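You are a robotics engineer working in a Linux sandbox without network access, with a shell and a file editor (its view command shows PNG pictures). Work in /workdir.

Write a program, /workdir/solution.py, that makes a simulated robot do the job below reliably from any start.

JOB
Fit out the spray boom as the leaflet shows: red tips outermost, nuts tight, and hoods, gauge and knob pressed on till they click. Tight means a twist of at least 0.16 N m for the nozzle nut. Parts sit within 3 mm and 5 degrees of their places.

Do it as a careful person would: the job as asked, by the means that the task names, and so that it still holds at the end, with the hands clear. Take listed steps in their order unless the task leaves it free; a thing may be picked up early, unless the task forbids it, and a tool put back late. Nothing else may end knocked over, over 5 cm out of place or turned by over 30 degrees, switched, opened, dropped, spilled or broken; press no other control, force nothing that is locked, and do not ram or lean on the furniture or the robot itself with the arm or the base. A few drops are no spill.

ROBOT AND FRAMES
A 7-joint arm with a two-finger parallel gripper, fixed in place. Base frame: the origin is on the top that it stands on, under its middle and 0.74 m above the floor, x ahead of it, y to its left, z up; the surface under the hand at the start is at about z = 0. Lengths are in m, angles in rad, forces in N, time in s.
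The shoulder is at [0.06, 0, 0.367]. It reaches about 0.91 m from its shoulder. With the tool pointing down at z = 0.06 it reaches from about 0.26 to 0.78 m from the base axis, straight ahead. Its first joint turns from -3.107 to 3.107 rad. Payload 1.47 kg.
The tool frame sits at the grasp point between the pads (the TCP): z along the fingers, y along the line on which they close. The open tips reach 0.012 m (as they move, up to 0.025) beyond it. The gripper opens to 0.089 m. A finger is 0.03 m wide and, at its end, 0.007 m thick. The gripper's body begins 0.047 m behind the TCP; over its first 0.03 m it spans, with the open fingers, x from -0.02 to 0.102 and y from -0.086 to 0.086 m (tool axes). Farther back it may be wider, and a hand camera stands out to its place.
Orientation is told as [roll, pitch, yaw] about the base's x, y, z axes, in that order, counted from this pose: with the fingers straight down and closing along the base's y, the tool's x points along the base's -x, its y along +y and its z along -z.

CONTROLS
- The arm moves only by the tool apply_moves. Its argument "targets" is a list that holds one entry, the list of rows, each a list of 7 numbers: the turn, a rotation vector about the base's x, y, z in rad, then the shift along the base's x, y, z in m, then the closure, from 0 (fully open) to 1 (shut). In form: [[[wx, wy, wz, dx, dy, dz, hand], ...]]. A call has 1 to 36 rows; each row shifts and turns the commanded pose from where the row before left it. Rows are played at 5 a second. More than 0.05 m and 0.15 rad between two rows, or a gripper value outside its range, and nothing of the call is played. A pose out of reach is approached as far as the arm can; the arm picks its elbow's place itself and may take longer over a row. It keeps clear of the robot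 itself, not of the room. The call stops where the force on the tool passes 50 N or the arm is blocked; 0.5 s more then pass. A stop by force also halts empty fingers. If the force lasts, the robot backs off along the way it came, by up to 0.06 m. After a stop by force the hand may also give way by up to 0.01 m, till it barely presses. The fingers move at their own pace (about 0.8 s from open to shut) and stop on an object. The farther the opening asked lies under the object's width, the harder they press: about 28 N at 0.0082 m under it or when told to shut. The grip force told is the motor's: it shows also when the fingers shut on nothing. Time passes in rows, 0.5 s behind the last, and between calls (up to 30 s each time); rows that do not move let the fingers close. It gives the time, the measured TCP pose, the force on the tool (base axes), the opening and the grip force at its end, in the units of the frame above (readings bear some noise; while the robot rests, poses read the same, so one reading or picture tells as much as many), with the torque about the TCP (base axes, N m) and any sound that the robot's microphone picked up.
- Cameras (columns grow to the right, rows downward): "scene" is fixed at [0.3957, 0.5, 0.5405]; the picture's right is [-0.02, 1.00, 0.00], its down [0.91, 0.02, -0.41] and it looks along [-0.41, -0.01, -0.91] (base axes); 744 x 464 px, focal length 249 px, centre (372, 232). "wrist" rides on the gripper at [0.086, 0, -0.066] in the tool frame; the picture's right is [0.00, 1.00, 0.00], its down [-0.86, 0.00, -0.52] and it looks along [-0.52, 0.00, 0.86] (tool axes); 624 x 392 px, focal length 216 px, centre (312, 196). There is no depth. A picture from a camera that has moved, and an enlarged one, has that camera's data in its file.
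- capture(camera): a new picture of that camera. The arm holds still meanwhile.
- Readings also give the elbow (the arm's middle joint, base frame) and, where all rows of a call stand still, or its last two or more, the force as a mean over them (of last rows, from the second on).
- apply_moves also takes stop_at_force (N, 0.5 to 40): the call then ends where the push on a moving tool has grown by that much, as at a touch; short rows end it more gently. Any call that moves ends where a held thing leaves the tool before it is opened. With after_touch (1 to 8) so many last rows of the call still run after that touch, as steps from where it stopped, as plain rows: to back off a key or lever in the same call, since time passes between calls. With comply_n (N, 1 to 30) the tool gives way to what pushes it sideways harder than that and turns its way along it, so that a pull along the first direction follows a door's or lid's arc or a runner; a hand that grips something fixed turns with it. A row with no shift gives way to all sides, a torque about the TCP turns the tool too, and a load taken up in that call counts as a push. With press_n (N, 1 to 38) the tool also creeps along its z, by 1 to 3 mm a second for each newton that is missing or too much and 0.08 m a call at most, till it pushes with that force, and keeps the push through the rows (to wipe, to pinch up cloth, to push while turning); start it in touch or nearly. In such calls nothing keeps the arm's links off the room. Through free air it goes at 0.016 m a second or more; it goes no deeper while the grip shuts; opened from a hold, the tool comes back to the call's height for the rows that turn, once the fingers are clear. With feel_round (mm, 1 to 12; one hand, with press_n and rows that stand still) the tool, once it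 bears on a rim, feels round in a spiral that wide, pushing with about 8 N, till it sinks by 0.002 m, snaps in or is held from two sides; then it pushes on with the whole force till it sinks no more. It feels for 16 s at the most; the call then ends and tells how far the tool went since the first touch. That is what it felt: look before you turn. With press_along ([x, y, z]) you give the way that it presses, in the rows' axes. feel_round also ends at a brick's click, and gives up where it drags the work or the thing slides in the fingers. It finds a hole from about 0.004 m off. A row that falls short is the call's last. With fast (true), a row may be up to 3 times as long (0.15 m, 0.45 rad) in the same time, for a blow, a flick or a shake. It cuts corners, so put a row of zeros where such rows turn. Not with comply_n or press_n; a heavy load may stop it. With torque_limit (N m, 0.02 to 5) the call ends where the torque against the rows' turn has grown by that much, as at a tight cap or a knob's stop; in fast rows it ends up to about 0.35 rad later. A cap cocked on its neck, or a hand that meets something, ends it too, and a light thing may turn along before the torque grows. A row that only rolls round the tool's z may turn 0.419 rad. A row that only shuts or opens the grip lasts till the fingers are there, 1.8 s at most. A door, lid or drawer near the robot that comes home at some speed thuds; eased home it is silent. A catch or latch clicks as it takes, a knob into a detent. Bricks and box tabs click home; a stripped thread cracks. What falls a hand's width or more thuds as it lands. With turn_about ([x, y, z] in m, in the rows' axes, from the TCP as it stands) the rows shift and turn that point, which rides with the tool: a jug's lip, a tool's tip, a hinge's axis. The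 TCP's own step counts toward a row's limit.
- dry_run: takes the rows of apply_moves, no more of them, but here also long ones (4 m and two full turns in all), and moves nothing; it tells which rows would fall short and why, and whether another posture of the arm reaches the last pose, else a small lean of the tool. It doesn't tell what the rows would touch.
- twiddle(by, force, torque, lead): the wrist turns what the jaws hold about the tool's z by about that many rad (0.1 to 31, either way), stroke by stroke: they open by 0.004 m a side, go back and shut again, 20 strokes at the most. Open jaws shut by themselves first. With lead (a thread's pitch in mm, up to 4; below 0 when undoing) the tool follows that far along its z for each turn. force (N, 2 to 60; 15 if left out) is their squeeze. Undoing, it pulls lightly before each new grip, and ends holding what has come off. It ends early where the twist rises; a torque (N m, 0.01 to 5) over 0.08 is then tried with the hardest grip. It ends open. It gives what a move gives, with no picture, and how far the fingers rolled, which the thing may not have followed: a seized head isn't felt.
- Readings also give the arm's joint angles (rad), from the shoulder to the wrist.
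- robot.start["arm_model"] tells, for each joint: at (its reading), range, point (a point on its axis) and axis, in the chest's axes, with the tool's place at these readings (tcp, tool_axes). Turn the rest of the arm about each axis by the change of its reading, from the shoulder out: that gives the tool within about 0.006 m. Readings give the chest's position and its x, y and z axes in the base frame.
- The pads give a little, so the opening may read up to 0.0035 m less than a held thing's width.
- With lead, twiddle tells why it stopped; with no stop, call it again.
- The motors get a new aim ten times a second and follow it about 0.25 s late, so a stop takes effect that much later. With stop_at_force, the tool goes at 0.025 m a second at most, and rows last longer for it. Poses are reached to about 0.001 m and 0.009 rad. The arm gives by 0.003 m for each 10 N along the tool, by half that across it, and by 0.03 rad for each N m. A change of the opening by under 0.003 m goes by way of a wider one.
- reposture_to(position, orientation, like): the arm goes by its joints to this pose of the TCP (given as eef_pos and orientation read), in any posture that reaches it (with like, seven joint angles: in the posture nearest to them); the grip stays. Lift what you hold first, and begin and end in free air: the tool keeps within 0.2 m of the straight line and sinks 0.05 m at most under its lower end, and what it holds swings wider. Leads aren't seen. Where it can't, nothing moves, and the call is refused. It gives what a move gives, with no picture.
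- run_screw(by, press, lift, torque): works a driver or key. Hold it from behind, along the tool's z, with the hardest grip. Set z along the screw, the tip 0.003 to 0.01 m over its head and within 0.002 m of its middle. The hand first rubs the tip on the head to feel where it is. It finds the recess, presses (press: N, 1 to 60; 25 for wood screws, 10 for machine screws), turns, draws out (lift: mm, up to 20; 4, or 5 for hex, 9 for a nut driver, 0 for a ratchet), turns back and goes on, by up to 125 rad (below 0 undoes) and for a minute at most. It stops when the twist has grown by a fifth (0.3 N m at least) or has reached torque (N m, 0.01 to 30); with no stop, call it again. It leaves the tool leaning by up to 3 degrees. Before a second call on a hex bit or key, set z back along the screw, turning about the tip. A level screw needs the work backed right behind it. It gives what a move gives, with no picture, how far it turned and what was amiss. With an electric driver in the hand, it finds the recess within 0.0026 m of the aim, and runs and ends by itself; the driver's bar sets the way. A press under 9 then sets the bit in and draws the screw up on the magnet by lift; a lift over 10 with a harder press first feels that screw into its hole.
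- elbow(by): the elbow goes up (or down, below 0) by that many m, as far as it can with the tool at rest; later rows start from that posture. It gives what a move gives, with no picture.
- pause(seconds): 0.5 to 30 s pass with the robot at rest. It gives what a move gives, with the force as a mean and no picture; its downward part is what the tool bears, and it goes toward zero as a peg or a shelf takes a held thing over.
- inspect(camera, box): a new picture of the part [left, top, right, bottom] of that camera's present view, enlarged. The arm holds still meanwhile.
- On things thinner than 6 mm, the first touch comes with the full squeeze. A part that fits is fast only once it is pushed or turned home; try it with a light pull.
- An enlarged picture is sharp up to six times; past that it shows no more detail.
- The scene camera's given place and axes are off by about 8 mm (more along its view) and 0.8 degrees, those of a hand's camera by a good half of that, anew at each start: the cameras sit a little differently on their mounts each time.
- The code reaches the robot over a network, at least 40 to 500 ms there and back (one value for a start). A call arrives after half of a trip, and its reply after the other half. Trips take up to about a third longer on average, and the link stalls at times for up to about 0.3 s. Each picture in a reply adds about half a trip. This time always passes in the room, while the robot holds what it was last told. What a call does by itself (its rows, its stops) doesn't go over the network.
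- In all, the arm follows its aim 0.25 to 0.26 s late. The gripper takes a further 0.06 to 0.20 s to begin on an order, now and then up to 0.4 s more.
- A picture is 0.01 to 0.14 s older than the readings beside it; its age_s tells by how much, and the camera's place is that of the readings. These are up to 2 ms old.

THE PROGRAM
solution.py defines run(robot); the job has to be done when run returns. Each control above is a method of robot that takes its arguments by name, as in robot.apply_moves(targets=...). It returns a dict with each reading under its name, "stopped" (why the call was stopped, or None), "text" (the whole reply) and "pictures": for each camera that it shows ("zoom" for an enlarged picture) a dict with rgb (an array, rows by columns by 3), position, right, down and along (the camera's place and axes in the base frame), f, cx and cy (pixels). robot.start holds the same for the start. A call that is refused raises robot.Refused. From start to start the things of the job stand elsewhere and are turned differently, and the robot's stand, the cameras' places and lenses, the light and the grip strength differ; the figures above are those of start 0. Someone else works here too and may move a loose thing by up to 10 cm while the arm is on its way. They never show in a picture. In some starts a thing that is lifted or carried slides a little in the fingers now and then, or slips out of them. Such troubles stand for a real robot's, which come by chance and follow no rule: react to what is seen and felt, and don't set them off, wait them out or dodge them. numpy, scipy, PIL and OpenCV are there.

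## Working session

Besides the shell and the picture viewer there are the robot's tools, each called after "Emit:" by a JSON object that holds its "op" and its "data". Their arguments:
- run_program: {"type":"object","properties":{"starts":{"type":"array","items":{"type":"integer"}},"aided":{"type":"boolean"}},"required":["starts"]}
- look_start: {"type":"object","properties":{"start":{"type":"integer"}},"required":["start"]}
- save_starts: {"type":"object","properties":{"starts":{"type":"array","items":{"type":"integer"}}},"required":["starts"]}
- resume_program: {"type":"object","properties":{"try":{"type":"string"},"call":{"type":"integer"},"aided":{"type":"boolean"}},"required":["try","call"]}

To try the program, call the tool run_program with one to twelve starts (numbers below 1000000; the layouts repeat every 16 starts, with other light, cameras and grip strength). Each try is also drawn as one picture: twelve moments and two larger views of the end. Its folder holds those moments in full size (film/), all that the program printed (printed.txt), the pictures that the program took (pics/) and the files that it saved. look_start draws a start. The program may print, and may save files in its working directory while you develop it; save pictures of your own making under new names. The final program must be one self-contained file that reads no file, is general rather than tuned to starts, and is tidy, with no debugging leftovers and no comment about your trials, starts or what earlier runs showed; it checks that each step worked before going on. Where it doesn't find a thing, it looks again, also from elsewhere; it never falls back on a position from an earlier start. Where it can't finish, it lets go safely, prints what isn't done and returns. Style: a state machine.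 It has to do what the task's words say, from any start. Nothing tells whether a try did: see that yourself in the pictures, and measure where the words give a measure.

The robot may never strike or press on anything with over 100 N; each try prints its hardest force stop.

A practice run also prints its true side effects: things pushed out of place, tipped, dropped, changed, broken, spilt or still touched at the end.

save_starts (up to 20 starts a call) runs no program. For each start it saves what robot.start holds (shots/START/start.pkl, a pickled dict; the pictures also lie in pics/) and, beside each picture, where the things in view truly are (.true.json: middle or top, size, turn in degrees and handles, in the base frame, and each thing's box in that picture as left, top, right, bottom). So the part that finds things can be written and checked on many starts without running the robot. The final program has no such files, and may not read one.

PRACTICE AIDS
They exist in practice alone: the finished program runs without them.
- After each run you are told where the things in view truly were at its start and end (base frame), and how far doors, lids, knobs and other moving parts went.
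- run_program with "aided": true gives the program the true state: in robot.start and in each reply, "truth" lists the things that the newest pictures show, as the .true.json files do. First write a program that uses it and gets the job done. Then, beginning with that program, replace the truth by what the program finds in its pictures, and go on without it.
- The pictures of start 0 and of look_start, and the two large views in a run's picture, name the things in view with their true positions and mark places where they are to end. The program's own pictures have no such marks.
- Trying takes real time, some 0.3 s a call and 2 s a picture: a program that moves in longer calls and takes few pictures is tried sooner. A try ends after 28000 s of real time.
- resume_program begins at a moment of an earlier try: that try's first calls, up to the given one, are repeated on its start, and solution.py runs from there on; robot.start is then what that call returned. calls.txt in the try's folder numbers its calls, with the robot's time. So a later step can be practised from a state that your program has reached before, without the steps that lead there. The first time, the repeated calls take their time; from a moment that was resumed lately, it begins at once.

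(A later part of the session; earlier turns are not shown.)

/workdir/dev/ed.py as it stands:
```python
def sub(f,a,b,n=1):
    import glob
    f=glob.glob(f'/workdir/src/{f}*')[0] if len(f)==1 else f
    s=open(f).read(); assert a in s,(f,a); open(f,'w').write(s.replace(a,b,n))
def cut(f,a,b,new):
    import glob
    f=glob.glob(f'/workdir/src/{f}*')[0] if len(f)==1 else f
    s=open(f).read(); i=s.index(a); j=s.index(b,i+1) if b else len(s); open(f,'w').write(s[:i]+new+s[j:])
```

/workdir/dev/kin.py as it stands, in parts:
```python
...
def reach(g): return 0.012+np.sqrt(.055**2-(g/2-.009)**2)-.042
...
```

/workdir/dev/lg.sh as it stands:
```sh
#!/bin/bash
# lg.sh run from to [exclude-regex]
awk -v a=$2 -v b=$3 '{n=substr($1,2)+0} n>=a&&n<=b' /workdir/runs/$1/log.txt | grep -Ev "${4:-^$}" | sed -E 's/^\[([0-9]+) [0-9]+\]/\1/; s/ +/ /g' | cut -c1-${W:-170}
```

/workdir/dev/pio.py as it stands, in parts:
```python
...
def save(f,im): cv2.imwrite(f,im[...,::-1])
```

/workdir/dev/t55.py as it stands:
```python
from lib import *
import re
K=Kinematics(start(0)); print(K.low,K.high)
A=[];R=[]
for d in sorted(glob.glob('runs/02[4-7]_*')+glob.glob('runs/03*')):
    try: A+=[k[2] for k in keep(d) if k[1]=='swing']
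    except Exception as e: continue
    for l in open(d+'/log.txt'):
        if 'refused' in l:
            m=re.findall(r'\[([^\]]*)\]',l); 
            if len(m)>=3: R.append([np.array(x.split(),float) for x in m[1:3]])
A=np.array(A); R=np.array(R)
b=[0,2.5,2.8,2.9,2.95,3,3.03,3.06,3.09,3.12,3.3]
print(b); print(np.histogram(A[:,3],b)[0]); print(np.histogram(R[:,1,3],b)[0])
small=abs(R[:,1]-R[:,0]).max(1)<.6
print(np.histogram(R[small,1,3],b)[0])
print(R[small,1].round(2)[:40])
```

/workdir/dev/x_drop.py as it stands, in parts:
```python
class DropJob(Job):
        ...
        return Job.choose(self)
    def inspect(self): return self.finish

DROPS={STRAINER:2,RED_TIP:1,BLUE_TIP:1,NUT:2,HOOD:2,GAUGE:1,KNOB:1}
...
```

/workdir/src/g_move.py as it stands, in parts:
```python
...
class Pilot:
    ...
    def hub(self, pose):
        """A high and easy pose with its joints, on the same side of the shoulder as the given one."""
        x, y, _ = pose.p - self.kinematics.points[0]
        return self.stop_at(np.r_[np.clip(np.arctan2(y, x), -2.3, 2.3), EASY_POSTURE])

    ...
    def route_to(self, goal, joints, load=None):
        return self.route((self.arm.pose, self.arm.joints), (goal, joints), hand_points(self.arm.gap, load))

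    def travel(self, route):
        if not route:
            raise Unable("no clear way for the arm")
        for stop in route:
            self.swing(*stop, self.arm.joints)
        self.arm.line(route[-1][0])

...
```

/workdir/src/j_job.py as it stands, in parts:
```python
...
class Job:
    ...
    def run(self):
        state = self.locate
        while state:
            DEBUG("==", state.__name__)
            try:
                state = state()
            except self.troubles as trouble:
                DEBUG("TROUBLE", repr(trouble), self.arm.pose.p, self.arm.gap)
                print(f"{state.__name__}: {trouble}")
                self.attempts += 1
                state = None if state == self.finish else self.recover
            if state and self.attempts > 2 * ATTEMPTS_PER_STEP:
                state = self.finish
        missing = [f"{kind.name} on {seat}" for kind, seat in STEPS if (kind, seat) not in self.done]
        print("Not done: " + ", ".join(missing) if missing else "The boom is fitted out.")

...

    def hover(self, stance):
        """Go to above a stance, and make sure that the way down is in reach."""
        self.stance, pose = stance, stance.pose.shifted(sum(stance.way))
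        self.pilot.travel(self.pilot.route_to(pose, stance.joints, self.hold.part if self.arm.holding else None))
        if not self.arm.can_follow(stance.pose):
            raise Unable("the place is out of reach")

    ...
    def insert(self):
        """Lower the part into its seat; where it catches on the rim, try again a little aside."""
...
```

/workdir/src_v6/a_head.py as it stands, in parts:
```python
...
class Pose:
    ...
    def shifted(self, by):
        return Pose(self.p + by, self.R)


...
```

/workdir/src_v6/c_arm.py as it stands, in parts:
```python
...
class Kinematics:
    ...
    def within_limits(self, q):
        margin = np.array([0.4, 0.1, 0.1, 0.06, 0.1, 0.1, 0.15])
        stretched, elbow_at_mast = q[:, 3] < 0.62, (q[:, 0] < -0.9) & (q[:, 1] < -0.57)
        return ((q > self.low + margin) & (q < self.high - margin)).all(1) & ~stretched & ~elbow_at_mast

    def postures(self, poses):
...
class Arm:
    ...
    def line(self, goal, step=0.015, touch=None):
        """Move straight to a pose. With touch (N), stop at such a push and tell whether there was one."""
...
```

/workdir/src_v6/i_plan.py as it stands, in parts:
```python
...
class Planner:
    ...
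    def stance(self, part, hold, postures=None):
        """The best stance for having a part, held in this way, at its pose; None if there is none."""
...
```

Emit:
{"op": "run_program", "data": {"starts": [2008,2009,2010,2011,2018,2020,2023,2024,2025,2026,2027,2030]}}

```text
start 2008: the program ran to its end; ended at 1407 s after 848 calls; force stops 0; side effects: none; picture: runs/031_start2008/film.png
truly, at the start (base frame, m): gauze strainer middle [0.274, 0.669, 0.013], turned -81.0 degrees; red spray tip middle [0.214, 0.386, 0.01], turned 156.0 degrees; gauze strainer middle [0.066, 0.654, 0.013], turned -170.0 degrees; blue spray tip middle [0.206, 0.432, 0.01], turned 120.0 degrees; gauze strainer middle [0.353, 0.548, 0.013], turned -132.0 degrees; blue spray tip middle [0.182, -0.02, 0.01], turned 73.0 degrees; gauze strainer middle [0.232, 0.496, 0.013], turned -7.0 degrees; red spray tip middle [0.06, 0.328, 0.01], turned -173.0 degrees; nozzle nut middle [0.235, 0.571, 0.011], turned 24.0 degrees; drift hood middle [0.468, 0.696, 0.025], turned 152.0 degrees; nozzle nut middle [0.199, 0.659, 0.011], turned -170.0 degrees; drift hood middle [0.357, 0.649, 0.025], turned -67.0 degrees; nozzle nut middle [0.182, -0.211, 0.011], turned -103.0 degrees; drift hood middle [0.391, -0.147, 0.025], turned -146.0 degrees; nozzle nut middle [0.235, -0.062, 0.011], turned 3.0 degrees; drift hood middle [0.289, -0.142, 0.025], turned 69.0 degrees
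truly, at the end (base frame, m): red spray tip middle [0.28, 0.489, 0.077], turned 129.0 degrees; blue spray tip middle [0.28, 0.349, 0.077], turned 177.0 degrees; blue spray tip middle [0.28, 0.21, 0.077], turned 127.0 degrees; red spray tip middle [0.28, 0.069, 0.077], turned 110.0 degrees; nozzle nut middle [0.28, 0.489, 0.069], turned 12.0 degrees; drift hood middle [0.28, 0.489, 0.068], turned 160.0 degrees; nozzle nut middle [0.28, 0.349, 0.069], turned 173.0 degrees; drift hood middle [0.28, 0.349, 0.068], turned -75.0 degrees; drift hood middle [0.28, 0.209, 0.068], turned -87.0 degrees; nozzle nut middle [0.28, 0.209, 0.068], turned 35.0 degrees; drift hood middle [0.28, 0.069, 0.068], turned 122.0 degrees; pressure gauge middle [0.28, 0.279, 0.064], turned -69.0 degrees; tap knob middle [0.36, 0.279, 0.065], turned 159.0 degrees; boom pipe middle [0.343, 0.279, 0.041], turned -90.0 degrees; leaflet middle [0.578, 0.397, 0.133], turned -89.0 degrees
[189] nudges strainer 2
[729] changed hood False
[732] forget hood [ 0.39  -0.147  0.025]
The boom is fitted out.

start 2009: the program ran to its end; ended at 1506 s after 800 calls; force stops 0; side effects: none; picture: runs/031_start2009/film.png
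truly, at the start (base frame, m): gauze strainer middle [0.42, 0.471, 0.013], turned 169.0 degrees; red spray tip middle [0.46, 0.199, 0.01], turned -53.0 degrees; gauze strainer middle [0.422, 0.359, 0.013], turned -154.0 degrees; blue spray tip middle [0.475, 0.396, 0.01], turned -6.0 degrees; gauze strainer middle [0.539, 0.414, 0.013], turned -80.0 degrees; blue spray tip middle [0.195, -0.248, 0.01], turned -178.0 degrees; gauze strainer middle [0.366, 0.292, 0.013], turned -104.0 degrees; red spray tip middle [0.15, -0.067, 0.01], turned -12.0 degrees; nozzle nut middle [0.548, 0.297, 0.011], turned 47.0 degrees; drift hood middle [0.774, 0.312, 0.025], turned 13.0 degrees; nozzle nut middle [0.379, 0.149, 0.011], turned 13.0 degrees; drift hood middle [0.737, 0.208, 0.025], turned -150.0 degrees; nozzle nut middle [0.095, -0.307, 0.011], turned 31.0 degrees; drift hood middle [0.4, -0.299, 0.025], turned -103.0 degrees; nozzle nut middle [0.274, -0.289, 0.011], turned 98.0 degrees; drift hood middle [0.059, -0.236, 0.025], turned -51.0 degrees
truly, at the end (base frame, m): blue spray tip middle [0.445, 0.12, 0.077], turned -32.0 degrees; red spray tip middle [0.247, -0.078, 0.077], turned -48.0 degrees; drift hood middle [0.445, 0.12, 0.068], turned 9.0 degrees; nozzle nut middle [0.445, 0.12, 0.068], turned 54.0 degrees; drift hood middle [0.544, 0.219, 0.068], turned -145.0 degrees; nozzle nut middle [0.247, -0.078, 0.068], turned 11.0 degrees; drift hood middle [0.346, 0.021, 0.068], turned 32.0 degrees; nozzle nut middle [0.346, 0.021, 0.069], turned 155.0 degrees; drift hood middle [0.247, -0.078, 0.068], turned 18.0 degrees; pressure gauge middle [0.395, 0.071, 0.064], turned -130.0 degrees; tap knob middle [0.452, 0.014, 0.065], turned -123.0 degrees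; boom pipe middle [0.44, 0.026, 0.041], turned -135.0 degrees; leaflet middle [0.6, -0.116, 0.133], turned -137.0 degrees
The boom is fitted out.

start 2010: the program ran to its end; ended at 1541 s after 804 calls; force stops 0; side effects: none; picture: runs/031_start2010/film.png
truly, at the start (base frame, m): gauze strainer middle [0.323, 0.682, 0.013], turned -33.0 degrees; red spray tip middle [0.099, 0.249, 0.01], turned -66.0 degrees; gauze strainer middle [0.454, 0.563, 0.013], turned -17.0 degrees; blue spray tip middle [0.284, 0.034, 0.01], turned 134.0 degrees; gauze strainer middle [0.271, 0.499, 0.013], turned -22.0 degrees; blue spray tip middle [0.272, -0.036, 0.01], turned 6.0 degrees; gauze strainer middle [0.241, 0.324, 0.013], turned -19.0 degrees; red spray tip middle [0.136, 0.261, 0.01], turned 137.0 degrees; nozzle nut middle [0.155, 0.522, 0.011], turned 106.0 degrees; drift hood middle [0.396, 0.564, 0.025], turned -1.0 degrees; nozzle nut middle [0.389, 0.485, 0.011], turned -12.0 degrees; drift hood middle [0.039, 0.481, 0.025], turned -5.0 degrees; nozzle nut middle [0.212, -0.267, 0.011], turned 158.0 degrees; drift hood middle [0.337, -0.126, 0.025], turned 23.0 degrees; nozzle nut middle [0.52, -0.132, 0.011], turned -174.0 degrees; drift hood middle [0.379, -0.229, 0.025], turned -62.0 degrees
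truly, at the end (base frame, m): blue spray tip middle [0.33, 0.11, 0.077], turned 154.0 degrees; blue spray tip middle [0.33, 0.25, 0.077], turned 54.0 degrees; red spray tip middle [0.33, -0.031, 0.077], turned 60.0 degrees; nozzle nut middle [0.33, 0.389, 0.068], turned -12.0 degrees; drift hood middle [0.33, 0.389, 0.068], turned -5.0 degrees; nozzle nut middle [0.33, 0.249, 0.068], turned -93.0 degrees; drift hood middle [0.33, 0.249, 0.068], turned -57.0 degrees; nozzle nut middle [0.33, -0.031, 0.069], turned -154.0 degrees; drift hood middle [0.33, -0.031, 0.068], turned 70.0 degrees; nozzle nut middle [0.33, 0.109, 0.068], turned 143.0 degrees; drift hood middle [0.33, 0.109, 0.068], turned -2.0 degrees; pressure gauge middle [0.33, 0.179, 0.064], turned 54.0 degrees; tap knob middle [0.41, 0.18, 0.065], turned -122.0 degrees; boom pipe middle [0.393, 0.179, 0.041], turned -90.0 degrees; leaflet middle [0.607, 0.174, 0.133], turned -89.0 degrees
The boom is fitted out.

start 2011: the program ran to its end; ended at 1487 s after 781 calls; force stops 0; side effects: none; picture: runs/031_start2011/film.png
truly, at the start (base frame, m): gauze strainer middle [0.169, 0.617, 0.013], turned -173.0 degrees; red spray tip middle [0.274, 0.24, 0.007], turned -98.0 degrees; gauze strainer middle [0.268, 0.092, 0.013], turned -84.0 degrees; blue spray tip middle [0.154, 0.31, 0.01], turned -52.0 degrees; gauze strainer middle [0.127, 0.449, 0.013], turned 137.0 degrees; blue spray tip middle [0.465, -0.062, 0.01], turned 148.0 degrees; gauze strainer middle [0.268, 0.561, 0.013], turned 173.0 degrees; red spray tip middle [0.173, -0.195, 0.01], turned -6.0 degrees; nozzle nut middle [0.109, 0.586, 0.011], turned -59.0 degrees; drift hood middle [0.415, 0.603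, 0.025], turned 45.0 degrees; nozzle nut middle [0.349, 0.526, 0.011], turned -115.0 degrees; drift hood middle [0.255, 0.316, 0.025], turned -162.0 degrees; nozzle nut middle [0.253, 0.172, 0.011], turned -39.0 degrees; drift hood middle [0.506, -0.198, 0.025], turned 166.0 degrees; nozzle nut middle [0.56, -0.104, 0.011], turned -18.0 degrees; drift hood middle [0.22, -0.122, 0.025], turned 24.0 degrees
truly, at the end (base frame, m): red spray tip middle [0.33, 0.439, 0.077], turned 48.0 degrees; blue spray tip middle [0.33, 0.3, 0.077], turned -75.0 degrees; blue spray tip middle [0.33, 0.16, 0.077], turned -172.0 degrees; red spray tip middle [0.33, 0.02, 0.077], turned 58.0 degrees; nozzle nut middle [0.33, 0.3, 0.069], turned -101.0 degrees; drift hood middle [0.33, 0.44, 0.068], turned 43.0 degrees; nozzle nut middle [0.33, 0.44, 0.069], turned -133.0 degrees; drift hood middle [0.33, 0.3, 0.068], turned -157.0 degrees; nozzle nut middle [0.33, 0.16, 0.068], turned 102.0 degrees; drift hood middle [0.33, 0.02, 0.068], turned -162.0 degrees; nozzle nut middle [0.33, 0.02, 0.069], turned -62.0 degrees; drift hood middle [0.33, 0.16, 0.068], turned 92.0 degrees; pressure gauge middle [0.33, 0.23, 0.064], turned -94.0 degrees; tap knob middle [0.41, 0.23, 0.065], turned 171.0 degrees; boom pipe middle [0.393, 0.23, 0.041], turned -90.0 degrees; leaflet middle [0.618, 0.233, 0.133], turned -94.0 degrees
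The boom is fitted out.

start 2018: the program ran to its end; ended at 1557 s after 821 calls; force stops 0; side effects: none; picture: runs/031_start2018/film.png
truly, at the start (base frame, m): gauze strainer middle [0.509, 0.346, 0.013], turned -9.0 degrees; red spray tip middle [0.134, -0.194, 0.01], turned -73.0 degrees; gauze strainer middle [0.32, 0.289, 0.013], turned -104.0 degrees; blue spray tip middle [0.487, 0.165, 0.01], turned 151.0 degrees; gauze strainer middle [0.716, 0.205, 0.013], turned -119.0 degrees; blue spray tip middle [0.259, 0.164, 0.01], turned 62.0 degrees; gauze strainer middle [0.432, 0.107, 0.013], turned 134.0 degrees; red spray tip middle [0.385, -0.318, 0.01], turned -153.0 degrees; nozzle nut middle [0.659, 0.274, 0.011], turned -86.0 degrees; drift hood middle [0.81, 0.217, 0.025], turned 72.0 degrees; nozzle nut middle [0.461, 0.397, 0.011], turned -103.0 degrees; drift hood middle [0.55, 0.444, 0.025], turned -169.0 degrees; nozzle nut middle [0.147, -0.28, 0.011], turned 25.0 degrees; drift hood middle [0.206, -0.219, 0.025], turned 106.0 degrees; nozzle nut middle [0.179, 0.067, 0.011], turned 170.0 degrees; drift hood middle [0.076, -0.312, 0.025], turned -75.0 degrees
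truly, at the end (base frame, m): blue spray tip middle [0.48, 0.085, 0.077], turned -142.0 degrees; blue spray tip middle [0.381, -0.014, 0.077], turned 23.0 degrees; nozzle nut middle [0.481, 0.085, 0.069], turned -94.0 degrees; drift hood middle [0.481, 0.085, 0.068], turned 66.0 degrees; drift hood middle [0.58, 0.184, 0.068], turned 168.0 degrees; nozzle nut middle [0.283, -0.113, 0.068], turned 76.0 degrees; drift hood middle [0.283, -0.113, 0.068], turned 138.0 degrees; nozzle nut middle [0.382, -0.014, 0.068], turned 47.0 degrees; drift hood middle [0.382, -0.014, 0.068], turned 10.0 degrees; pressure gauge middle [0.431, 0.035, 0.064], turned 174.0 degrees; tap knob middle [0.488, -0.021, 0.065], turned 55.0 degrees; boom pipe middle [0.476, -0.009, 0.041], turned -135.0 degrees; leaflet middle [0.656, -0.152, 0.133], turned -133.0 degrees
[539] nudges nut 6
The boom is fitted out.

start 2020: the program ran to its end; ended at 1350 s after 783 calls; force stops 0; side effects: none; picture: runs/031_start2020/film.png
truly, at the start (base frame, m): gauze strainer middle [0.556, -0.284, 0.013], turned -29.0 degrees; red spray tip middle [0.069, -0.491, 0.01], turned -62.0 degrees; gauze strainer middle [0.629, -0.306, 0.013], turned 144.0 degrees; blue spray tip middle [0.181, -0.21, 0.01], turned 29.0 degrees; gauze strainer middle [0.346, -0.231, 0.013], turned 65.0 degrees; blue spray tip middle [-0.226, -0.336, 0.01], turned -129.0 degrees; gauze strainer middle [0.385, -0.162, 0.018], turned -138.0 degrees; red spray tip middle [0.274, -0.119, 0.007], turned -2.0 degrees; nozzle nut middle [0.77, -0.18, 0.011], turned 40.0 degrees; drift hood middle [0.456, 0.022, 0.025], turned -140.0 degrees; nozzle nut middle [0.625, -0.361, 0.011], turned -87.0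 degrees; drift hood middle [0.667, -0.163, 0.025], turned -37.0 degrees; nozzle nut middle [0.095, -0.222, 0.011], turned 52.0 degrees; drift hood middle [-0.005, -0.195, 0.025], turned -81.0 degrees; nozzle nut middle [-0.192, -0.409, 0.011], turned 83.0 degrees; drift hood middle [-0.07, -0.308, 0.025], turned -75.0 degrees
truly, at the end (base frame, m): blue spray tip middle [0.349, -0.28, 0.077], turned 69.0 degrees; blue spray tip middle [0.209, -0.28, 0.077], turned -62.0 degrees; red spray tip middle [0.07, -0.28, 0.077], turned 63.0 degrees; nozzle nut middle [0.35, -0.28, 0.068], turned 55.0 degrees; drift hood middle [0.35, -0.28, 0.068], turned 174.0 degrees; nozzle nut middle [0.49, -0.279, 0.069], turned -102.0 degrees; drift hood middle [0.49, -0.279, 0.068], turned -52.0 degrees; nozzle nut middle [0.07, -0.28, 0.069], turned 53.0 degrees; drift hood middle [0.21, -0.28, 0.068], turned -36.0 degrees; nozzle nut middle [0.21, -0.28, 0.068], turned 58.0 degrees; drift hood middle [0.07, -0.28, 0.068], turned -51.0 degrees; pressure gauge middle [0.28, -0.28, 0.064], turned -140.0 degrees; tap knob middle [0.28, -0.36, 0.065], turned 161.0 degrees; boom pipe middle [0.28, -0.343, 0.041], turned -180.0 degrees; leaflet middle [0.344, -0.566, 0.133], turned -173.0 degrees
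[325] changed blue tip False
[328] forget blue tip [ 0.181 -0.21   0.01 ]
The boom is fitted out.

start 2023: the program ran to its end; ended at 499 s after 417 calls; force stops 0; side effects: none; picture: runs/031_start2023/film.png
truly, at the start (base frame, m): gauze strainer middle [0.694, -0.317, 0.013], turned -177.0 degrees; red spray tip middle [0.107, -0.365, 0.01], turned 79.0 degrees; gauze strainer middle [0.475, -0.224, 0.013], turned 179.0 degrees; blue spray tip middle [0.525, -0.061, 0.01], turned -149.0 degrees; gauze strainer middle [0.651, -0.246, 0.013], turned 2.0 degrees; blue spray tip middle [0.166, -0.233, 0.01], turned 178.0 degrees; gauze strainer middle [0.589, -0.037, 0.013], turned 121.0 degrees; red spray tip middle [0.273, -0.229, 0.01], turned -60.0 degrees; nozzle nut middle [0.78, -0.129, 0.011], turned 21.0 degrees; drift hood middle [0.653, -0.174, 0.025], turned 148.0 degrees; nozzle nut middle [0.331, -0.216, 0.011], turned -161.0 degrees; drift hood middle [0.682, -0.396, 0.025], turned -47.0 degrees; nozzle nut middle [0.091, -0.263, 0.011], turned -139.0 degrees; drift hood middle [0.018, -0.412, 0.025], turned -33.0 degrees; nozzle nut middle [-0.058, -0.182, 0.011], turned 12.0 degrees; drift hood middle [0.009, -0.32, 0.025], turned -108.0 degrees
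truly, at the end (base frame, m): red spray tip middle [0.591, -0.279, 0.077], turned -147.0 degrees; gauze strainer middle [0.31, -0.28, 0.06], turned -165.0 degrees; blue spray tip middle [0.45, -0.28, 0.077], turned -177.0 degrees; blue spray tip middle [0.31, -0.281, 0.077], turned -137.0 degrees; gauze strainer middle [0.17, -0.28, 0.06], turned 52.0 degrees; red spray tip middle [0.17, -0.281, 0.077], turned -38.0 degrees; nozzle nut middle [0.78, -0.129, 0.011], turned 21.0 degrees; drift hood middle [0.653, -0.174, 0.025], turned 148.0 degrees; nozzle nut middle [0.331, -0.216, 0.011], turned -161.0 degrees; drift hood middle [0.682, -0.396, 0.025], turned -47.0 degrees; nozzle nut middle [0.091, -0.263, 0.011], turned -139.0 degrees; drift hood middle [0.018, -0.412, 0.025], turned -33.0 degrees; nozzle nut middle [-0.058, -0.182, 0.011], turned 12.0 degrees; drift hood middle [0.009, -0.32, 0.025], turned -108.0 degrees; pressure gauge middle [0.397, -0.082, 0.018], turned -25.0 degrees; tap knob middle [0.328, -0.406, 0.01], turned 166.0 degrees
examine: the arm did not get there (None)
recover: the arm did not get there (None)
recover: the arm did not get there (None)
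recover: the arm did not get there (None)
recover: the arm did not get there (None)
recover: the arm did not get there (None)
recover: the arm did not get there (None)
recover: the arm did not get there (None)
recover: the arm did not get there (None)
recover: the arm did not get there (None)
recover: the arm did not get there (None)
recover: the arm did not get there (None)
recover: the arm did not get there (None)
recover: the arm did not get there (None)
recover: the arm did not get there (None)
recover: the arm did not get there (None)
recover: the arm did not get there (None)
recover: the arm did not get there (None)
recover: the arm did not get there (None)
recover: the arm did not get there (None)
recover: the arm did not get there (None)
recover: the arm did not get there (None)
recover: the arm did not get there (None)
recover: the arm did not get there (None)
recover: the arm did not get there (None)
recover: the arm did not get there (None)
recover: the arm did not get there (None)
recover: the arm did not get there (None)
finish: the arm did not get there (None)
Not done: nut on nozzle 1, nut on nozzle 2, nut on nozzle 3, nut on nozzle 4, hood on nozzle 1, hood on nozzle 2, hood on nozzle 3, hood on nozzle 4, gauge on tee, knob on tap

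start 2024: the program ran to its end; ended at 1407 s after 805 calls; force stops 0; side effects: none; picture: runs/031_start2024/film.png
truly, at the start (base frame, m): gauze strainer middle [0.274, 0.669, 0.013], turned -81.0 degrees; red spray tip middle [0.214, 0.386, 0.01], turned 156.0 degrees; gauze strainer middle [0.066, 0.654, 0.013], turned -170.0 degrees; blue spray tip middle [0.206, 0.432, 0.01], turned 120.0 degrees; gauze strainer middle [0.353, 0.548, 0.013], turned -132.0 degrees; gauze strainer middle [0.232, 0.496, 0.013], turned -7.0 degrees; red spray tip middle [0.06, 0.328, 0.01], turned -173.0 degrees; nozzle nut middle [0.235, 0.571, 0.011], turned 24.0 degrees; drift hood middle [0.468, 0.696, 0.025], turned 152.0 degrees; nozzle nut middle [0.199, 0.659, 0.011], turned -170.0 degrees; drift hood middle [0.357, 0.649, 0.025], turned -67.0 degrees; nozzle nut middle [0.182, -0.211, 0.011], turned -103.0 degrees; drift hood middle [0.391, -0.147, 0.025], turned -146.0 degrees; nozzle nut middle [0.235, -0.062, 0.011], turned 3.0 degrees; drift hood middle [0.289, -0.142, 0.025], turned 69.0 degrees; pressure gauge middle [0.082, 0.496, 0.018], turned -40.0 degrees
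truly, at the end (base frame, m): red spray tip middle [0.28, 0.07, 0.077], turned 79.0 degrees; blue spray tip middle [0.28, 0.35, 0.077], turned 177.0 degrees; blue spray tip middle [0.28, 0.21, 0.077], turned 127.0 degrees; nozzle nut middle [0.28, 0.49, 0.069], turned 12.0 degrees; drift hood middle [0.28, 0.49, 0.068], turned 159.0 degrees; nozzle nut middle [0.28, 0.35, 0.068], turned 143.0 degrees; drift hood middle [0.28, 0.35, 0.068], turned -76.0 degrees; nozzle nut middle [0.279, 0.07, 0.068], turned -74.0 degrees; drift hood middle [0.28, 0.21, 0.068], turned -82.0 degrees; nozzle nut middle [0.28, 0.21, 0.068], turned -24.0 degrees; drift hood middle [0.279, 0.07, 0.068], turned 122.0 degrees; pressure gauge middle [0.28, 0.28, 0.064], turned -69.0 degrees; tap knob middle [0.36, 0.28, 0.065], turned 161.0 degrees; boom pipe middle [0.343, 0.28, 0.041], turned -90.0 degrees; leaflet middle [0.578, 0.397, 0.133], turned -89.0 degrees
[431] changed nut False
The boom is fitted out.

start 2025: the program ran to its end; ended at 1527 s after 813 calls; force stops 0; side effects: none; picture: runs/031_start2025/film.png
truly, at the start (base frame, m): gauze strainer middle [0.42, 0.471, 0.013], turned 169.0 degrees; red spray tip middle [0.46, 0.199, 0.01], turned -53.0 degrees; gauze strainer middle [0.422, 0.359, 0.013], turned -154.0 degrees; blue spray tip middle [0.475, 0.396, 0.01], turned -6.0 degrees; gauze strainer middle [0.539, 0.414, 0.013], turned -80.0 degrees; blue spray tip middle [0.195, -0.248, 0.01], turned -178.0 degrees; gauze strainer middle [0.366, 0.292, 0.013], turned -104.0 degrees; red spray tip middle [0.15, -0.067, 0.01], turned -12.0 degrees; nozzle nut middle [0.548, 0.297, 0.011], turned 47.0 degrees; drift hood middle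 [0.774, 0.312, 0.025], turned 13.0 degrees; nozzle nut middle [0.379, 0.149, 0.011], turned 13.0 degrees; drift hood middle [0.737, 0.208, 0.025], turned -150.0 degrees; nozzle nut middle [0.095, -0.307, 0.011], turned 31.0 degrees; drift hood middle [0.4, -0.299, 0.025], turned -103.0 degrees; nozzle nut middle [0.274, -0.289, 0.011], turned 98.0 degrees; drift hood middle [0.059, -0.236, 0.025], turned -51.0 degrees
truly, at the end (base frame, m): blue spray tip middle [0.445, 0.12, 0.077], turned -32.0 degrees; red spray tip middle [0.248, -0.078, 0.077], turned -45.0 degrees; drift hood middle [0.545, 0.219, 0.068], turned 7.0 degrees; nozzle nut middle [0.446, 0.12, 0.069], turned 85.0 degrees; drift hood middle [0.446, 0.12, 0.068], turned -150.0 degrees; nozzle nut middle [0.347, 0.021, 0.069], turned 117.0 degrees; drift hood middle [0.347, 0.021, 0.068], turned 36.0 degrees; nozzle nut middle [0.247, -0.078, 0.068], turned 41.0 degrees; drift hood middle [0.247, -0.078, 0.068], turned 17.0 degrees; pressure gauge middle [0.396, 0.071, 0.064], turned -134.0 degrees; tap knob middle [0.453, 0.014, 0.065], turned -122.0 degrees; boom pipe middle [0.44, 0.026, 0.041], turned -135.0 degrees; leaflet middle [0.6, -0.116, 0.133], turned -137.0 degrees
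The boom is fitted out.

start 2026: the program ran to its end; ended at 1722 s after 833 calls; force stops 0; side effects: none; picture: runs/031_start2026/film.png
truly, at the start (base frame, m): gauze strainer middle [0.323, 0.682, 0.013], turned -33.0 degrees; red spray tip middle [0.099, 0.249, 0.01], turned -66.0 degrees; gauze strainer middle [0.454, 0.563, 0.013], turned -17.0 degrees; blue spray tip middle [0.284, 0.034, 0.01], turned 134.0 degrees; gauze strainer middle [0.271, 0.499, 0.013], turned -22.0 degrees; blue spray tip middle [0.272, -0.036, 0.01], turned 6.0 degrees; gauze strainer middle [0.241, 0.324, 0.013], turned -19.0 degrees; red spray tip middle [0.136, 0.261, 0.01], turned 137.0 degrees; nozzle nut middle [0.155, 0.522, 0.011], turned 106.0 degrees; drift hood middle [0.396, 0.564, 0.025], turned -1.0 degrees; nozzle nut middle [0.389, 0.485, 0.011], turned -12.0 degrees; drift hood middle [0.039, 0.481, 0.025], turned -5.0 degrees; nozzle nut middle [0.212, -0.267, 0.011], turned 158.0 degrees; drift hood middle [0.337, -0.126, 0.025], turned 23.0 degrees; nozzle nut middle [0.52, -0.132, 0.011], turned -174.0 degrees; drift hood middle [0.379, -0.229, 0.025], turned -62.0 degrees
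truly, at the end (base frame, m): red spray tip middle [0.33, -0.03, 0.077], turned -156.0 degrees; blue spray tip middle [0.33, 0.249, 0.077], turned -178.0 degrees; blue spray tip middle [0.33, 0.109, 0.077], turned 32.0 degrees; red spray tip middle [0.33, 0.39, 0.077], turned 120.0 degrees; nozzle nut middle [0.33, 0.25, 0.069], turned 64.0 degrees; drift hood middle [0.33, 0.39, 0.068], turned -8.0 degrees; nozzle nut middle [0.33, 0.39, 0.068], turned -101.0 degrees; drift hood middle [0.33, 0.25, 0.068], turned -60.0 degrees; drift hood middle [0.33, 0.11, 0.068], turned 96.0 degrees; nozzle nut middle [0.33, 0.11, 0.069], turned -143.0 degrees; drift hood middle [0.33, -0.03, 0.068], turned -30.0 degrees; pressure gauge middle [0.33, 0.18, 0.064], turned 53.0 degrees; tap knob middle [0.41, 0.179, 0.065], turned -122.0 degrees; boom pipe middle [0.393, 0.179, 0.041], turned -90.0 degrees; leaflet middle [0.607, 0.174, 0.133], turned -89.0 degrees
[596] nudges nut 2
The boom is fitted out.

start 2027: the program ran to its end; ended at 1420 s after 788 calls; force stops 0; side effects: none; picture: runs/031_start2027/film.png
truly, at the start (base frame, m): gauze strainer middle [0.169, 0.617, 0.013], turned -173.0 degrees; red spray tip middle [0.274, 0.24, 0.007], turned -98.0 degrees; gauze strainer middle [0.268, 0.092, 0.013], turned -84.0 degrees; blue spray tip middle [0.154, 0.31, 0.01], turned -52.0 degrees; gauze strainer middle [0.127, 0.449, 0.013], turned 137.0 degrees; blue spray tip middle [0.465, -0.062, 0.01], turned 148.0 degrees; gauze strainer middle [0.268, 0.561, 0.013], turned 173.0 degrees; nozzle nut middle [0.109, 0.586, 0.011], turned -59.0 degrees; drift hood middle [0.415, 0.603, 0.025], turned 45.0 degrees; nozzle nut middle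 [0.349, 0.526, 0.011], turned -115.0 degrees; drift hood middle [0.255, 0.316, 0.025], turned -162.0 degrees; nozzle nut middle [0.253, 0.172, 0.011], turned -39.0 degrees; drift hood middle [0.506, -0.198, 0.025], turned 166.0 degrees; nozzle nut middle [0.56, -0.104, 0.011], turned -18.0 degrees; drift hood middle [0.22, -0.122, 0.025], turned 24.0 degrees; pressure gauge middle [0.089, 0.354, 0.018], turned -59.0 degrees
truly, at the end (base frame, m): blue spray tip middle [0.33, 0.3, 0.077], turned -76.0 degrees; blue spray tip middle [0.33, 0.16, 0.077], turned -172.0 degrees; red spray tip middle [0.33, 0.019, 0.077], turned 60.0 degrees; nozzle nut middle [0.33, 0.3, 0.069], turned -106.0 degrees; drift hood middle [0.33, 0.44, 0.068], turned 43.0 degrees; nozzle nut middle [0.33, 0.44, 0.069], turned -147.0 degrees; drift hood middle [0.33, 0.3, 0.068], turned -157.0 degrees; nozzle nut middle [0.33, 0.16, 0.068], turned 106.0 degrees; drift hood middle [0.33, 0.02, 0.068], turned -163.0 degrees; drift hood middle [0.33, 0.16, 0.068], turned 93.0 degrees; pressure gauge middle [0.33, 0.23, 0.064], turned -93.0 degrees; tap knob middle [0.41, 0.23, 0.065], turned 171.0 degrees; boom pipe middle [0.393, 0.23, 0.041], turned -90.0 degrees; leaflet middle [0.618, 0.233, 0.133], turned -94.0 degrees
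The boom is fitted out.

start 2030: the program ran to its end; ended at 1476 s after 793 calls; force stops 0; side effects: none; picture: runs/031_start2030/film.png
truly, at the start (base frame, m): gauze strainer middle [0.738, 0.21, 0.013], turned 57.0 degrees; red spray tip middle [0.364, 0.162, 0.01], turned 154.0 degrees; gauze strainer middle [0.195, -0.03, 0.013], turned 178.0 degrees; blue spray tip middle [0.229, 0.026, 0.01], turned -33.0 degrees; gauze strainer middle [0.578, 0.071, 0.013], turned -42.0 degrees; blue spray tip middle [0.36, -0.035, 0.01], turned 68.0 degrees; gauze strainer middle [0.348, 0.292, 0.013], turned 127.0 degrees; red spray tip middle [0.014, -0.215, 0.01], turned -118.0 degrees; nozzle nut middle [0.418, 0.188, 0.011], turned -117.0 degrees; drift hood middle [0.656, 0.126, 0.025], turned -3.0 degrees; nozzle nut middle [0.392, 0.248, 0.011], turned -102.0 degrees; drift hood middle [0.616, 0.256, 0.025], turned 31.0 degrees; nozzle nut middle [0.074, -0.277, 0.011], turned 158.0 degrees; drift hood middle [0.163, -0.319, 0.025], turned 124.0 degrees; nozzle nut middle [0.303, -0.457, 0.011], turned 69.0 degrees; drift hood middle [0.066, -0.417, 0.025], turned 45.0 degrees
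truly, at the end (base frame, m): blue spray tip middle [0.311, -0.155, 0.077], turned -72.0 degrees; blue spray tip middle [0.41, -0.057, 0.077], turned 102.0 degrees; red spray tip middle [0.212, -0.254, 0.077], turned -73.0 degrees; nozzle nut middle [0.41, -0.056, 0.069], turned -163.0 degrees; drift hood middle [0.41, -0.056, 0.068], turned -23.0 degrees; nozzle nut middle [0.509, 0.043, 0.068], turned -167.0 degrees; drift hood middle [0.509, 0.043, 0.068], turned 11.0 degrees; nozzle nut middle [0.311, -0.155, 0.069], turned -164.0 degrees; drift hood middle [0.212, -0.255, 0.068], turned -173.0 degrees; nozzle nut middle [0.212, -0.255, 0.069], turned 168.0 degrees; drift hood middle [0.311, -0.155, 0.068], turned 104.0 degrees; pressure gauge middle [0.36, -0.106, 0.064], turned 87.0 degrees; tap knob middle [0.417, -0.162, 0.065], turned -140.0 degrees; boom pipe middle [0.405, -0.15, 0.041], turned -135.0 degrees; leaflet middle [0.552, -0.354, 0.133], turned -133.0 degrees
pick: the part is not between the fingers
[746] forget knob [0.336 0.079 0.01 ]
The boom is fitted out.
```

```bash
cd /workdir; W=230 dev/lg.sh 031_start2023 370 402 | cut -c1-230 | head -50; tail -5 runs/031_start2023/log.txt; sed -n '378,395p' runs/031_start2023/calls.txt | tr '\n' ';'
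```

```text
377 fit nut 2 [-0.0573 -0.1824 0.0105] 0.8314 
383 refused [-1.442 -0.204 -0.049 2.99 0.438 0.546 2.375] [-1.8364 -0.2271 -0.039 3.0911 1.3415 0.5399 2.4747] it found no way there; nothing moved
385 refused [-1.621 -0.22 -0.059 3.044 0.887 0.538 2.433] [-1.8364 -0.2271 -0.039 3.0911 1.3415 0.5399 2.4747] it found no way there; nothing moved
386 refused [-1.621 -0.22 -0.059 3.044 0.887 0.538 2.433] [-1.7439 -0.2203 -0.0338 3.0647 1.1168 0.5423 2.4494] it found no way there; nothing moved
388 refused [-1.911 -0.225 0.148 3.061 1.148 0.576 2.435] [-1.8364 -0.2271 -0.039 3.0911 1.3415 0.5399 2.4747] it found no way there; nothing moved
389 TROUBLE Unable('the arm did not get there (None)') [ 0.0697 -0.2166 0.1122] 0.0021
389 == recover
390 TROUBLE Unable('the arm did not get there (None)') [ 0.0697 -0.2168 0.1123] 0.0021
390 == recover
391 TROUBLE Unable('the arm did not get there (None)') [ 0.0698 -0.2168 0.1122] 0.0021
391 == recover
392 TROUBLE Unable('the arm did not get there (None)') [ 0.0698 -0.2168 0.1122] 0.0021
392 == recover
393 TROUBLE Unable('the arm did not get there (None)') [ 0.0698 -0.2168 0.1122] 0.0021
393 == recover
394 TROUBLE Unable('the arm did not get there (None)') [ 0.0698 -0.2168 0.1122] 0.0021
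394 == recover
395 TROUBLE Unable('the arm did not get there (None)') [ 0.0698 -0.2168 0.1122] 0.0021
395 == recover
396 TROUBLE Unable('the arm did not get there (None)') [ 0.0698 -0.2168 0.1122] 0.0021
396 == recover
397 TROUBLE Unable('the arm did not get there (None)') [ 0.0698 -0.2168 0.1122] 0.0021
397 == recover
398 TROUBLE Unable('the arm did not get there (None)') [ 0.0698 -0.2168 0.1122] 0.0021
398 == recover
399 TROUBLE Unable('the arm did not get there (None)') [ 0.0698 -0.2168 0.1122] 0.0021
399 == recover
400 TROUBLE Unable('the arm did not get there (None)') [ 0.0698 -0.2168 0.1122] 0.0021
400 == recover
401 TROUBLE Unable('the arm did not get there (None)') [ 0.0698 -0.2168 0.1122] 0.0021
401 == recover
402 TROUBLE Unable('the arm did not get there (None)') [ 0.0698 -0.2168 0.1122] 0.0021
402 == recover
[415 498] TROUBLE Unable('the arm did not get there (None)') [ 0.0698 -0.2168  0.1122] 0.0021
[415 498] == recover
[416 499] TROUBLE Unable('the arm did not get there (None)') [ 0.0698 -0.2168  0.1122] 0.0021
[416 499] == finish
[417 499] TROUBLE Unable('the arm did not get there (None)') [ 0.0698 -0.2168  0.1122] 0.0021
378 469.4 s reposture_to;379 470.2 s apply_moves;380 470.3 s capture;381 470.6 s inspect;382 472.6 s reposture_to;383 474.0 s reposture_to;384 476.1 s apply_moves;385 477.2 s apply_moves;386 478.0 s apply_moves;387 478.8 s apply_moves;388 479.7 s apply_moves;389 480.5 s apply_moves;390 481.3 s apply_moves;391 482.1 s apply_moves;392 482.9 s apply_moves;393 483.6 s apply_moves;394 484.4 s apply_moves;395 485.2 s apply_moves;
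```

View /workdir/runs/031_start2023/film.png

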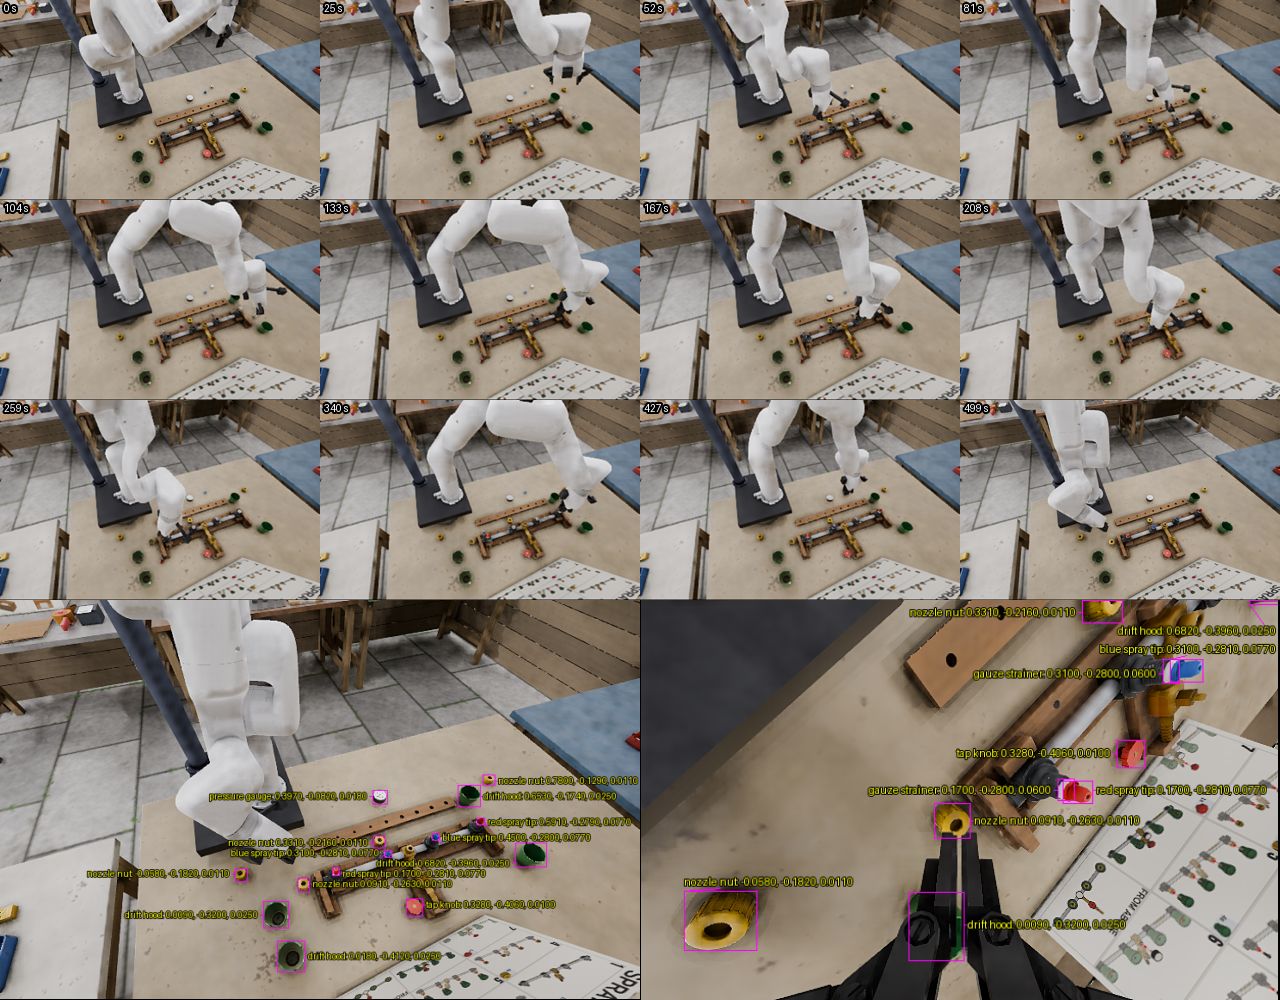

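```bash
cd /workdir && export OMP_NUM_THREADS=1 OPENBLAS_NUM_THREADS=1; cat >> dev/t55.py <<'E'
im=np.full((500,1300,3),255,'u1')
P=lambda q:(int(650+q[4]*200),int(500-(q[3]-2.7)*1000))
for y in (2.8,2.9,3,3.05,3.1): cv2.line(im,(0,P([0,0,0,y,0])[1]),(1300,P([0,0,0,y,0])[1]),(200,200,200)); cv2.putText(im,str(y),(0,P([0,0,0,y,0])[1]),0,.4,0)
for x in (-2,-1,0,.5,1,1.5,2): cv2.line(im,(P([0,0,0,0,x])[0],0),(P([0,0,0,0,x])[0],500),(200,200,200)); cv2.putText(im,str(x),(P([0,0,0,0,x])[0],12),0,.4,0)
for q in A: cv2.circle(im,P(q),1,(0,120,0),-1)
for (a,b),s in zip(R,small):
    if abs(b-a).max()<1.3: cv2.line(im,P(a),P(b),(255,150,150)); cv2.circle(im,P(b),4 if s else 2,(255,0,0),-1)
save('v/a.png',im)
E
python dev/t55.py >/dev/null
```

```text
(no output)
```

View /workdir/v/a.png

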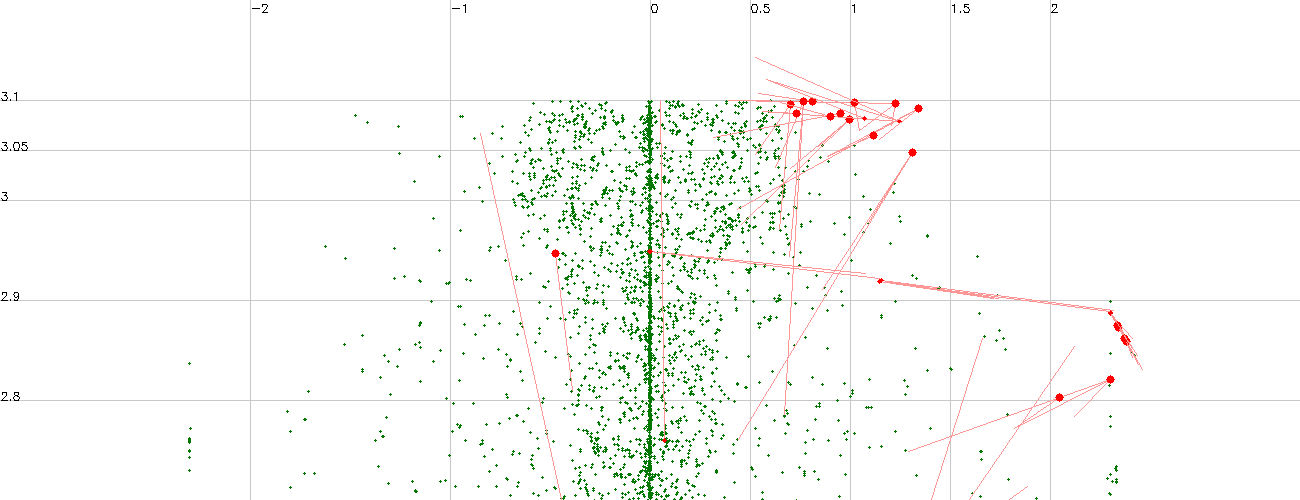

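```bash
cd /workdir && export OMP_NUM_THREADS=1 OPENBLAS_NUM_THREADS=1; python - <<'E'
import sys; sys.path.insert(0,'dev')
from ed import *
sub('c','''        return ((q > self.low + margin) & (q < self.high - margin)).all(1) & ~stretched & ~elbow_at_mast
''','''        cramped = q[:, 3] + 0.13 * np.minimum(q[:, 4], 1.5) > 3.155     # the wrist sticks out toward the shoulder
        return ((q > self.low + margin) & (q < self.high - margin)).all(1) & ~(stretched | elbow_at_mast | cramped)
''')
sub('j','''                state = None if state == self.finish else self.recover
''','''                state = {self.finish: None, self.recover: self.unfold}.get(state, self.recover)
''')
sub('j','''    def hover(self, stance):
        """Go to above a stance, and make sure that the way down is in reach."""
        self.stance, pose = stance, stance.pose.shifted(sum(stance.way))
        self.pilot.travel(self.pilot.route_to(pose, stance.joints, self.hold.part if self.arm.holding else None))
''','''    def go_to(self, pose, joints):
        self.pilot.travel(self.pilot.route_to(pose, joints, self.hold.part if self.arm.holding else None))

    def hover(self, stance):
        """Go to above a stance, and make sure that the way down is in reach."""
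        self.stance = stance
        self.go_to(stance.pose.shifted(sum(stance.way)), stance.joints)
''')
sub('j','''    def inspect(self):
''','''    def unfold(self):
        """Where the hand can't rise straight, take it by the joints to a high and easy pose."""
        self.go_to(*self.pilot.hub(self.arm.pose))
        return self.recover

    def inspect(self):
''')
E
cat dev/x2.py; cat dev/t42.py; cat dev/x_drop.py; cat dev/drops.py
```

```text
def run(robot):
    j=Job(DEBUG_ROBOT(robot)); P=j.pilot; A=j.arm
    hi=[-0.4,0,2.1,0,1,0]
    seq=[[1.5,*hi],[1.0,*hi],[0,*hi],[1.5,*hi],[-.2,*hi],[1.7,*hi],[-.5,*hi],[2,*hi],[1,*hi],[1,-.4,0,2.1,0,1,2],[1,-.4,0,2.1,0,1,-2],[1,-.4,0,2.1,2,1,-2]]
    for n,q in enumerate(seq):
        q=np.array(q,float); q0=A.joints; t0=A.reply['t']
        t=P.kinematics.forward(np.linspace(q0,q,15))[0]; u=t[-1]-t[0]; s=np.clip((t-t[0])@u/(u@u+1e-12),0,1)
        ok=A.swing(*P.stop_at(q))
        print(ok,round(abs(q-q0).max(),2),'dev',round(np.linalg.norm(t-t[0]-np.outer(s,u),axis=1).max(),3),'dt',round(A.reply['t']-t0,2))
        if n in(3,6): print(A.reply['text'][:330].replace('\n',' | '))
from lib import *
import lib,io,contextlib
out=[]
for d in sys.argv[1:]:
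    r=Run('runs/'+d); n=int(d.split('start')[1]); S=r.of('state'); seen=set(); line=[]
    for a,b in zip(S,S[1:]):
        if len(a[5]) in seen: continue
        seen.add(len(a[5]))
        j=job(n,a[2]); j.done={STEPS[i] for i in a[5]}
        j.kind=next((k for k in LEAFLET if j.open_seats(k)),None)
        if not j.kind: continue
        fits=[k[2] for k in r.of('fit') if a[0]<=k[0]<=b[0] and k[2].kind is j.kind and k[4]>.5]
        for p in j.bench.loose(j.kind):
            near=[f for f in fits if np.linalg.norm(f.middle-p.middle)<.02]
            if near: p.become(near[-1])
        if not j.bench.loose(j.kind): continue
        j.part=min(j.bench.loose(j.kind),key=lambda p:-p.tilt)
        t=time.time()
        with contextlib.redirect_stdout(io.StringIO()):
            try: j.plan(); pl=j.planner.stance(j.goal,j.hold.squared()); res=f"{j.stance.cost+j.hold.cost+pl.cost:.1f}"+('' if j.goal.seat else 'R')+('S' if max(abs(j.stance.joints[6]),abs(pl.joints[6]))>2.76 else '')
            except Unable: res='NONE'
        t=time.time()-t
        line.append(j.kind.name[0]+res+(f"({t:.0f}s)" if t>2.5 else ''))
    print(d,*line,flush=True)


class DropJob(Job):
    """practice harness: lets the first part of each kind go in mid-air, to exercise the recovery"""
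    dropped=None
    def carry(self):
        if self.dropped is None:
            self.dropped=[]; self.rng=np.random.default_rng(int(self.scene['rgb'].sum()))
        if self.goal.seat and self.dropped.count(self.kind)<DROPS.get(self.kind,0) and getattr(self,'step_dropped',-1)!=len(self.done):
            self.dropped.append(self.kind); self.step_dropped=len(self.done); u=self.rng.random()
            if u>.75: Job.carry(self)
            elif u>.3:
                s=self.planner.stance(self.goal,self.hold.squared())
                route=self.pilot.route((self.arm.pose,self.arm.joints),(s.pose.shifted(sum(s.way)),s.joints),hand_points(self.arm.gap,self.hold.part))
                qs=[self.arm.joints]+[q for _,q in route]; i=int(np.argmax([abs(b-a).max() for a,b in zip(qs,qs[1:])]))
                for stop in route[:i]: self.pilot.swing(*stop,self.arm.joints)
                q=qs[i]+self.rng.uniform(.1,.9)*(qs[i+1]-qs[i]); (t,),(R,),_,_=self.pilot.kinematics.forward(q[None]); self.pilot.swing(Pose(t,R),q,self.arm.joints)
            DEBUG('TESTDROP',self.kind.name,self.bench.boom.into(self.arm.pose.p))
            self.arm.let_go(self.arm.gap+.008); self.arm.grip(self.hold.width-self.hold.slack-SQUEEZE)
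            raise Unable('test drop')
        return Job.carry(self)
    def choose(self):
        if self.attempts>=9 and self.kind and not self.arm.holding:
            seat=self.open_seats(self.kind)[-1]; DEBUG_PRINT('GIVE UP',self.kind.name)
            self.done|={s for s in STEPS if s[1]==seat}; self.attempts=0
        return Job.choose(self)
    def inspect(self): return self.finish

DROPS={STRAINER:2,RED_TIP:1,BLUE_TIP:1,NUT:2,HOOD:2,GAUGE:1,KNOB:1}
def run(robot):
    global print
    import builtins; _print=builtins.print
    print=lambda *a,**k: _print(*a,**k) if k or any(w in str(a) for w in ('GIVE','Not done','fitted')) else None
    DropJob(DEBUG_ROBOT(robot)).run()
import sys,re
# one line per drop: what followed until the next accept
for d in sys.argv[1:]:
    print('#####',d); cur=None
    for l in open(f'runs/{d}/log.txt'):
        m=re.match(r'\[(\d+) \d+\] (.*)',l)
        if not m: continue
        c,t=m.groups()
        if t.startswith('TESTDROP'):
            if cur: print(*cur)
            cur=[c,'DROP',t.split('[')[0][9:].strip()+':']; continue
        ev=None
        if t.startswith('PLAN'):
            k=re.search(r'tilt (\S+) slant (\S+)',t); ev=f"P{c}({t[5:8]} {k[1]} s{k[2]}{' R' if '-> [' in t else ''})"
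        elif t.startswith('TROUBLE'): ev='T('+re.search(r"\(['\"](.{0,32})",t)[1].split("'")[0].replace('the ','')+')'
        elif t.startswith('!!') and 'relocate' not in t and 'held off' not in t: ev=t.split()[1]
        elif t=='== search': ev='S'
        if ev:
            if not cur: cur=[c,'-']
            cur.append(ev)
        if cur and (t=='== accept' or 'GIVE' in t):
            if cur[1]=='DROP' or len(cur)>3: print(*cur,'OK' if 'accept' in t else '',c)
            cur=None
```

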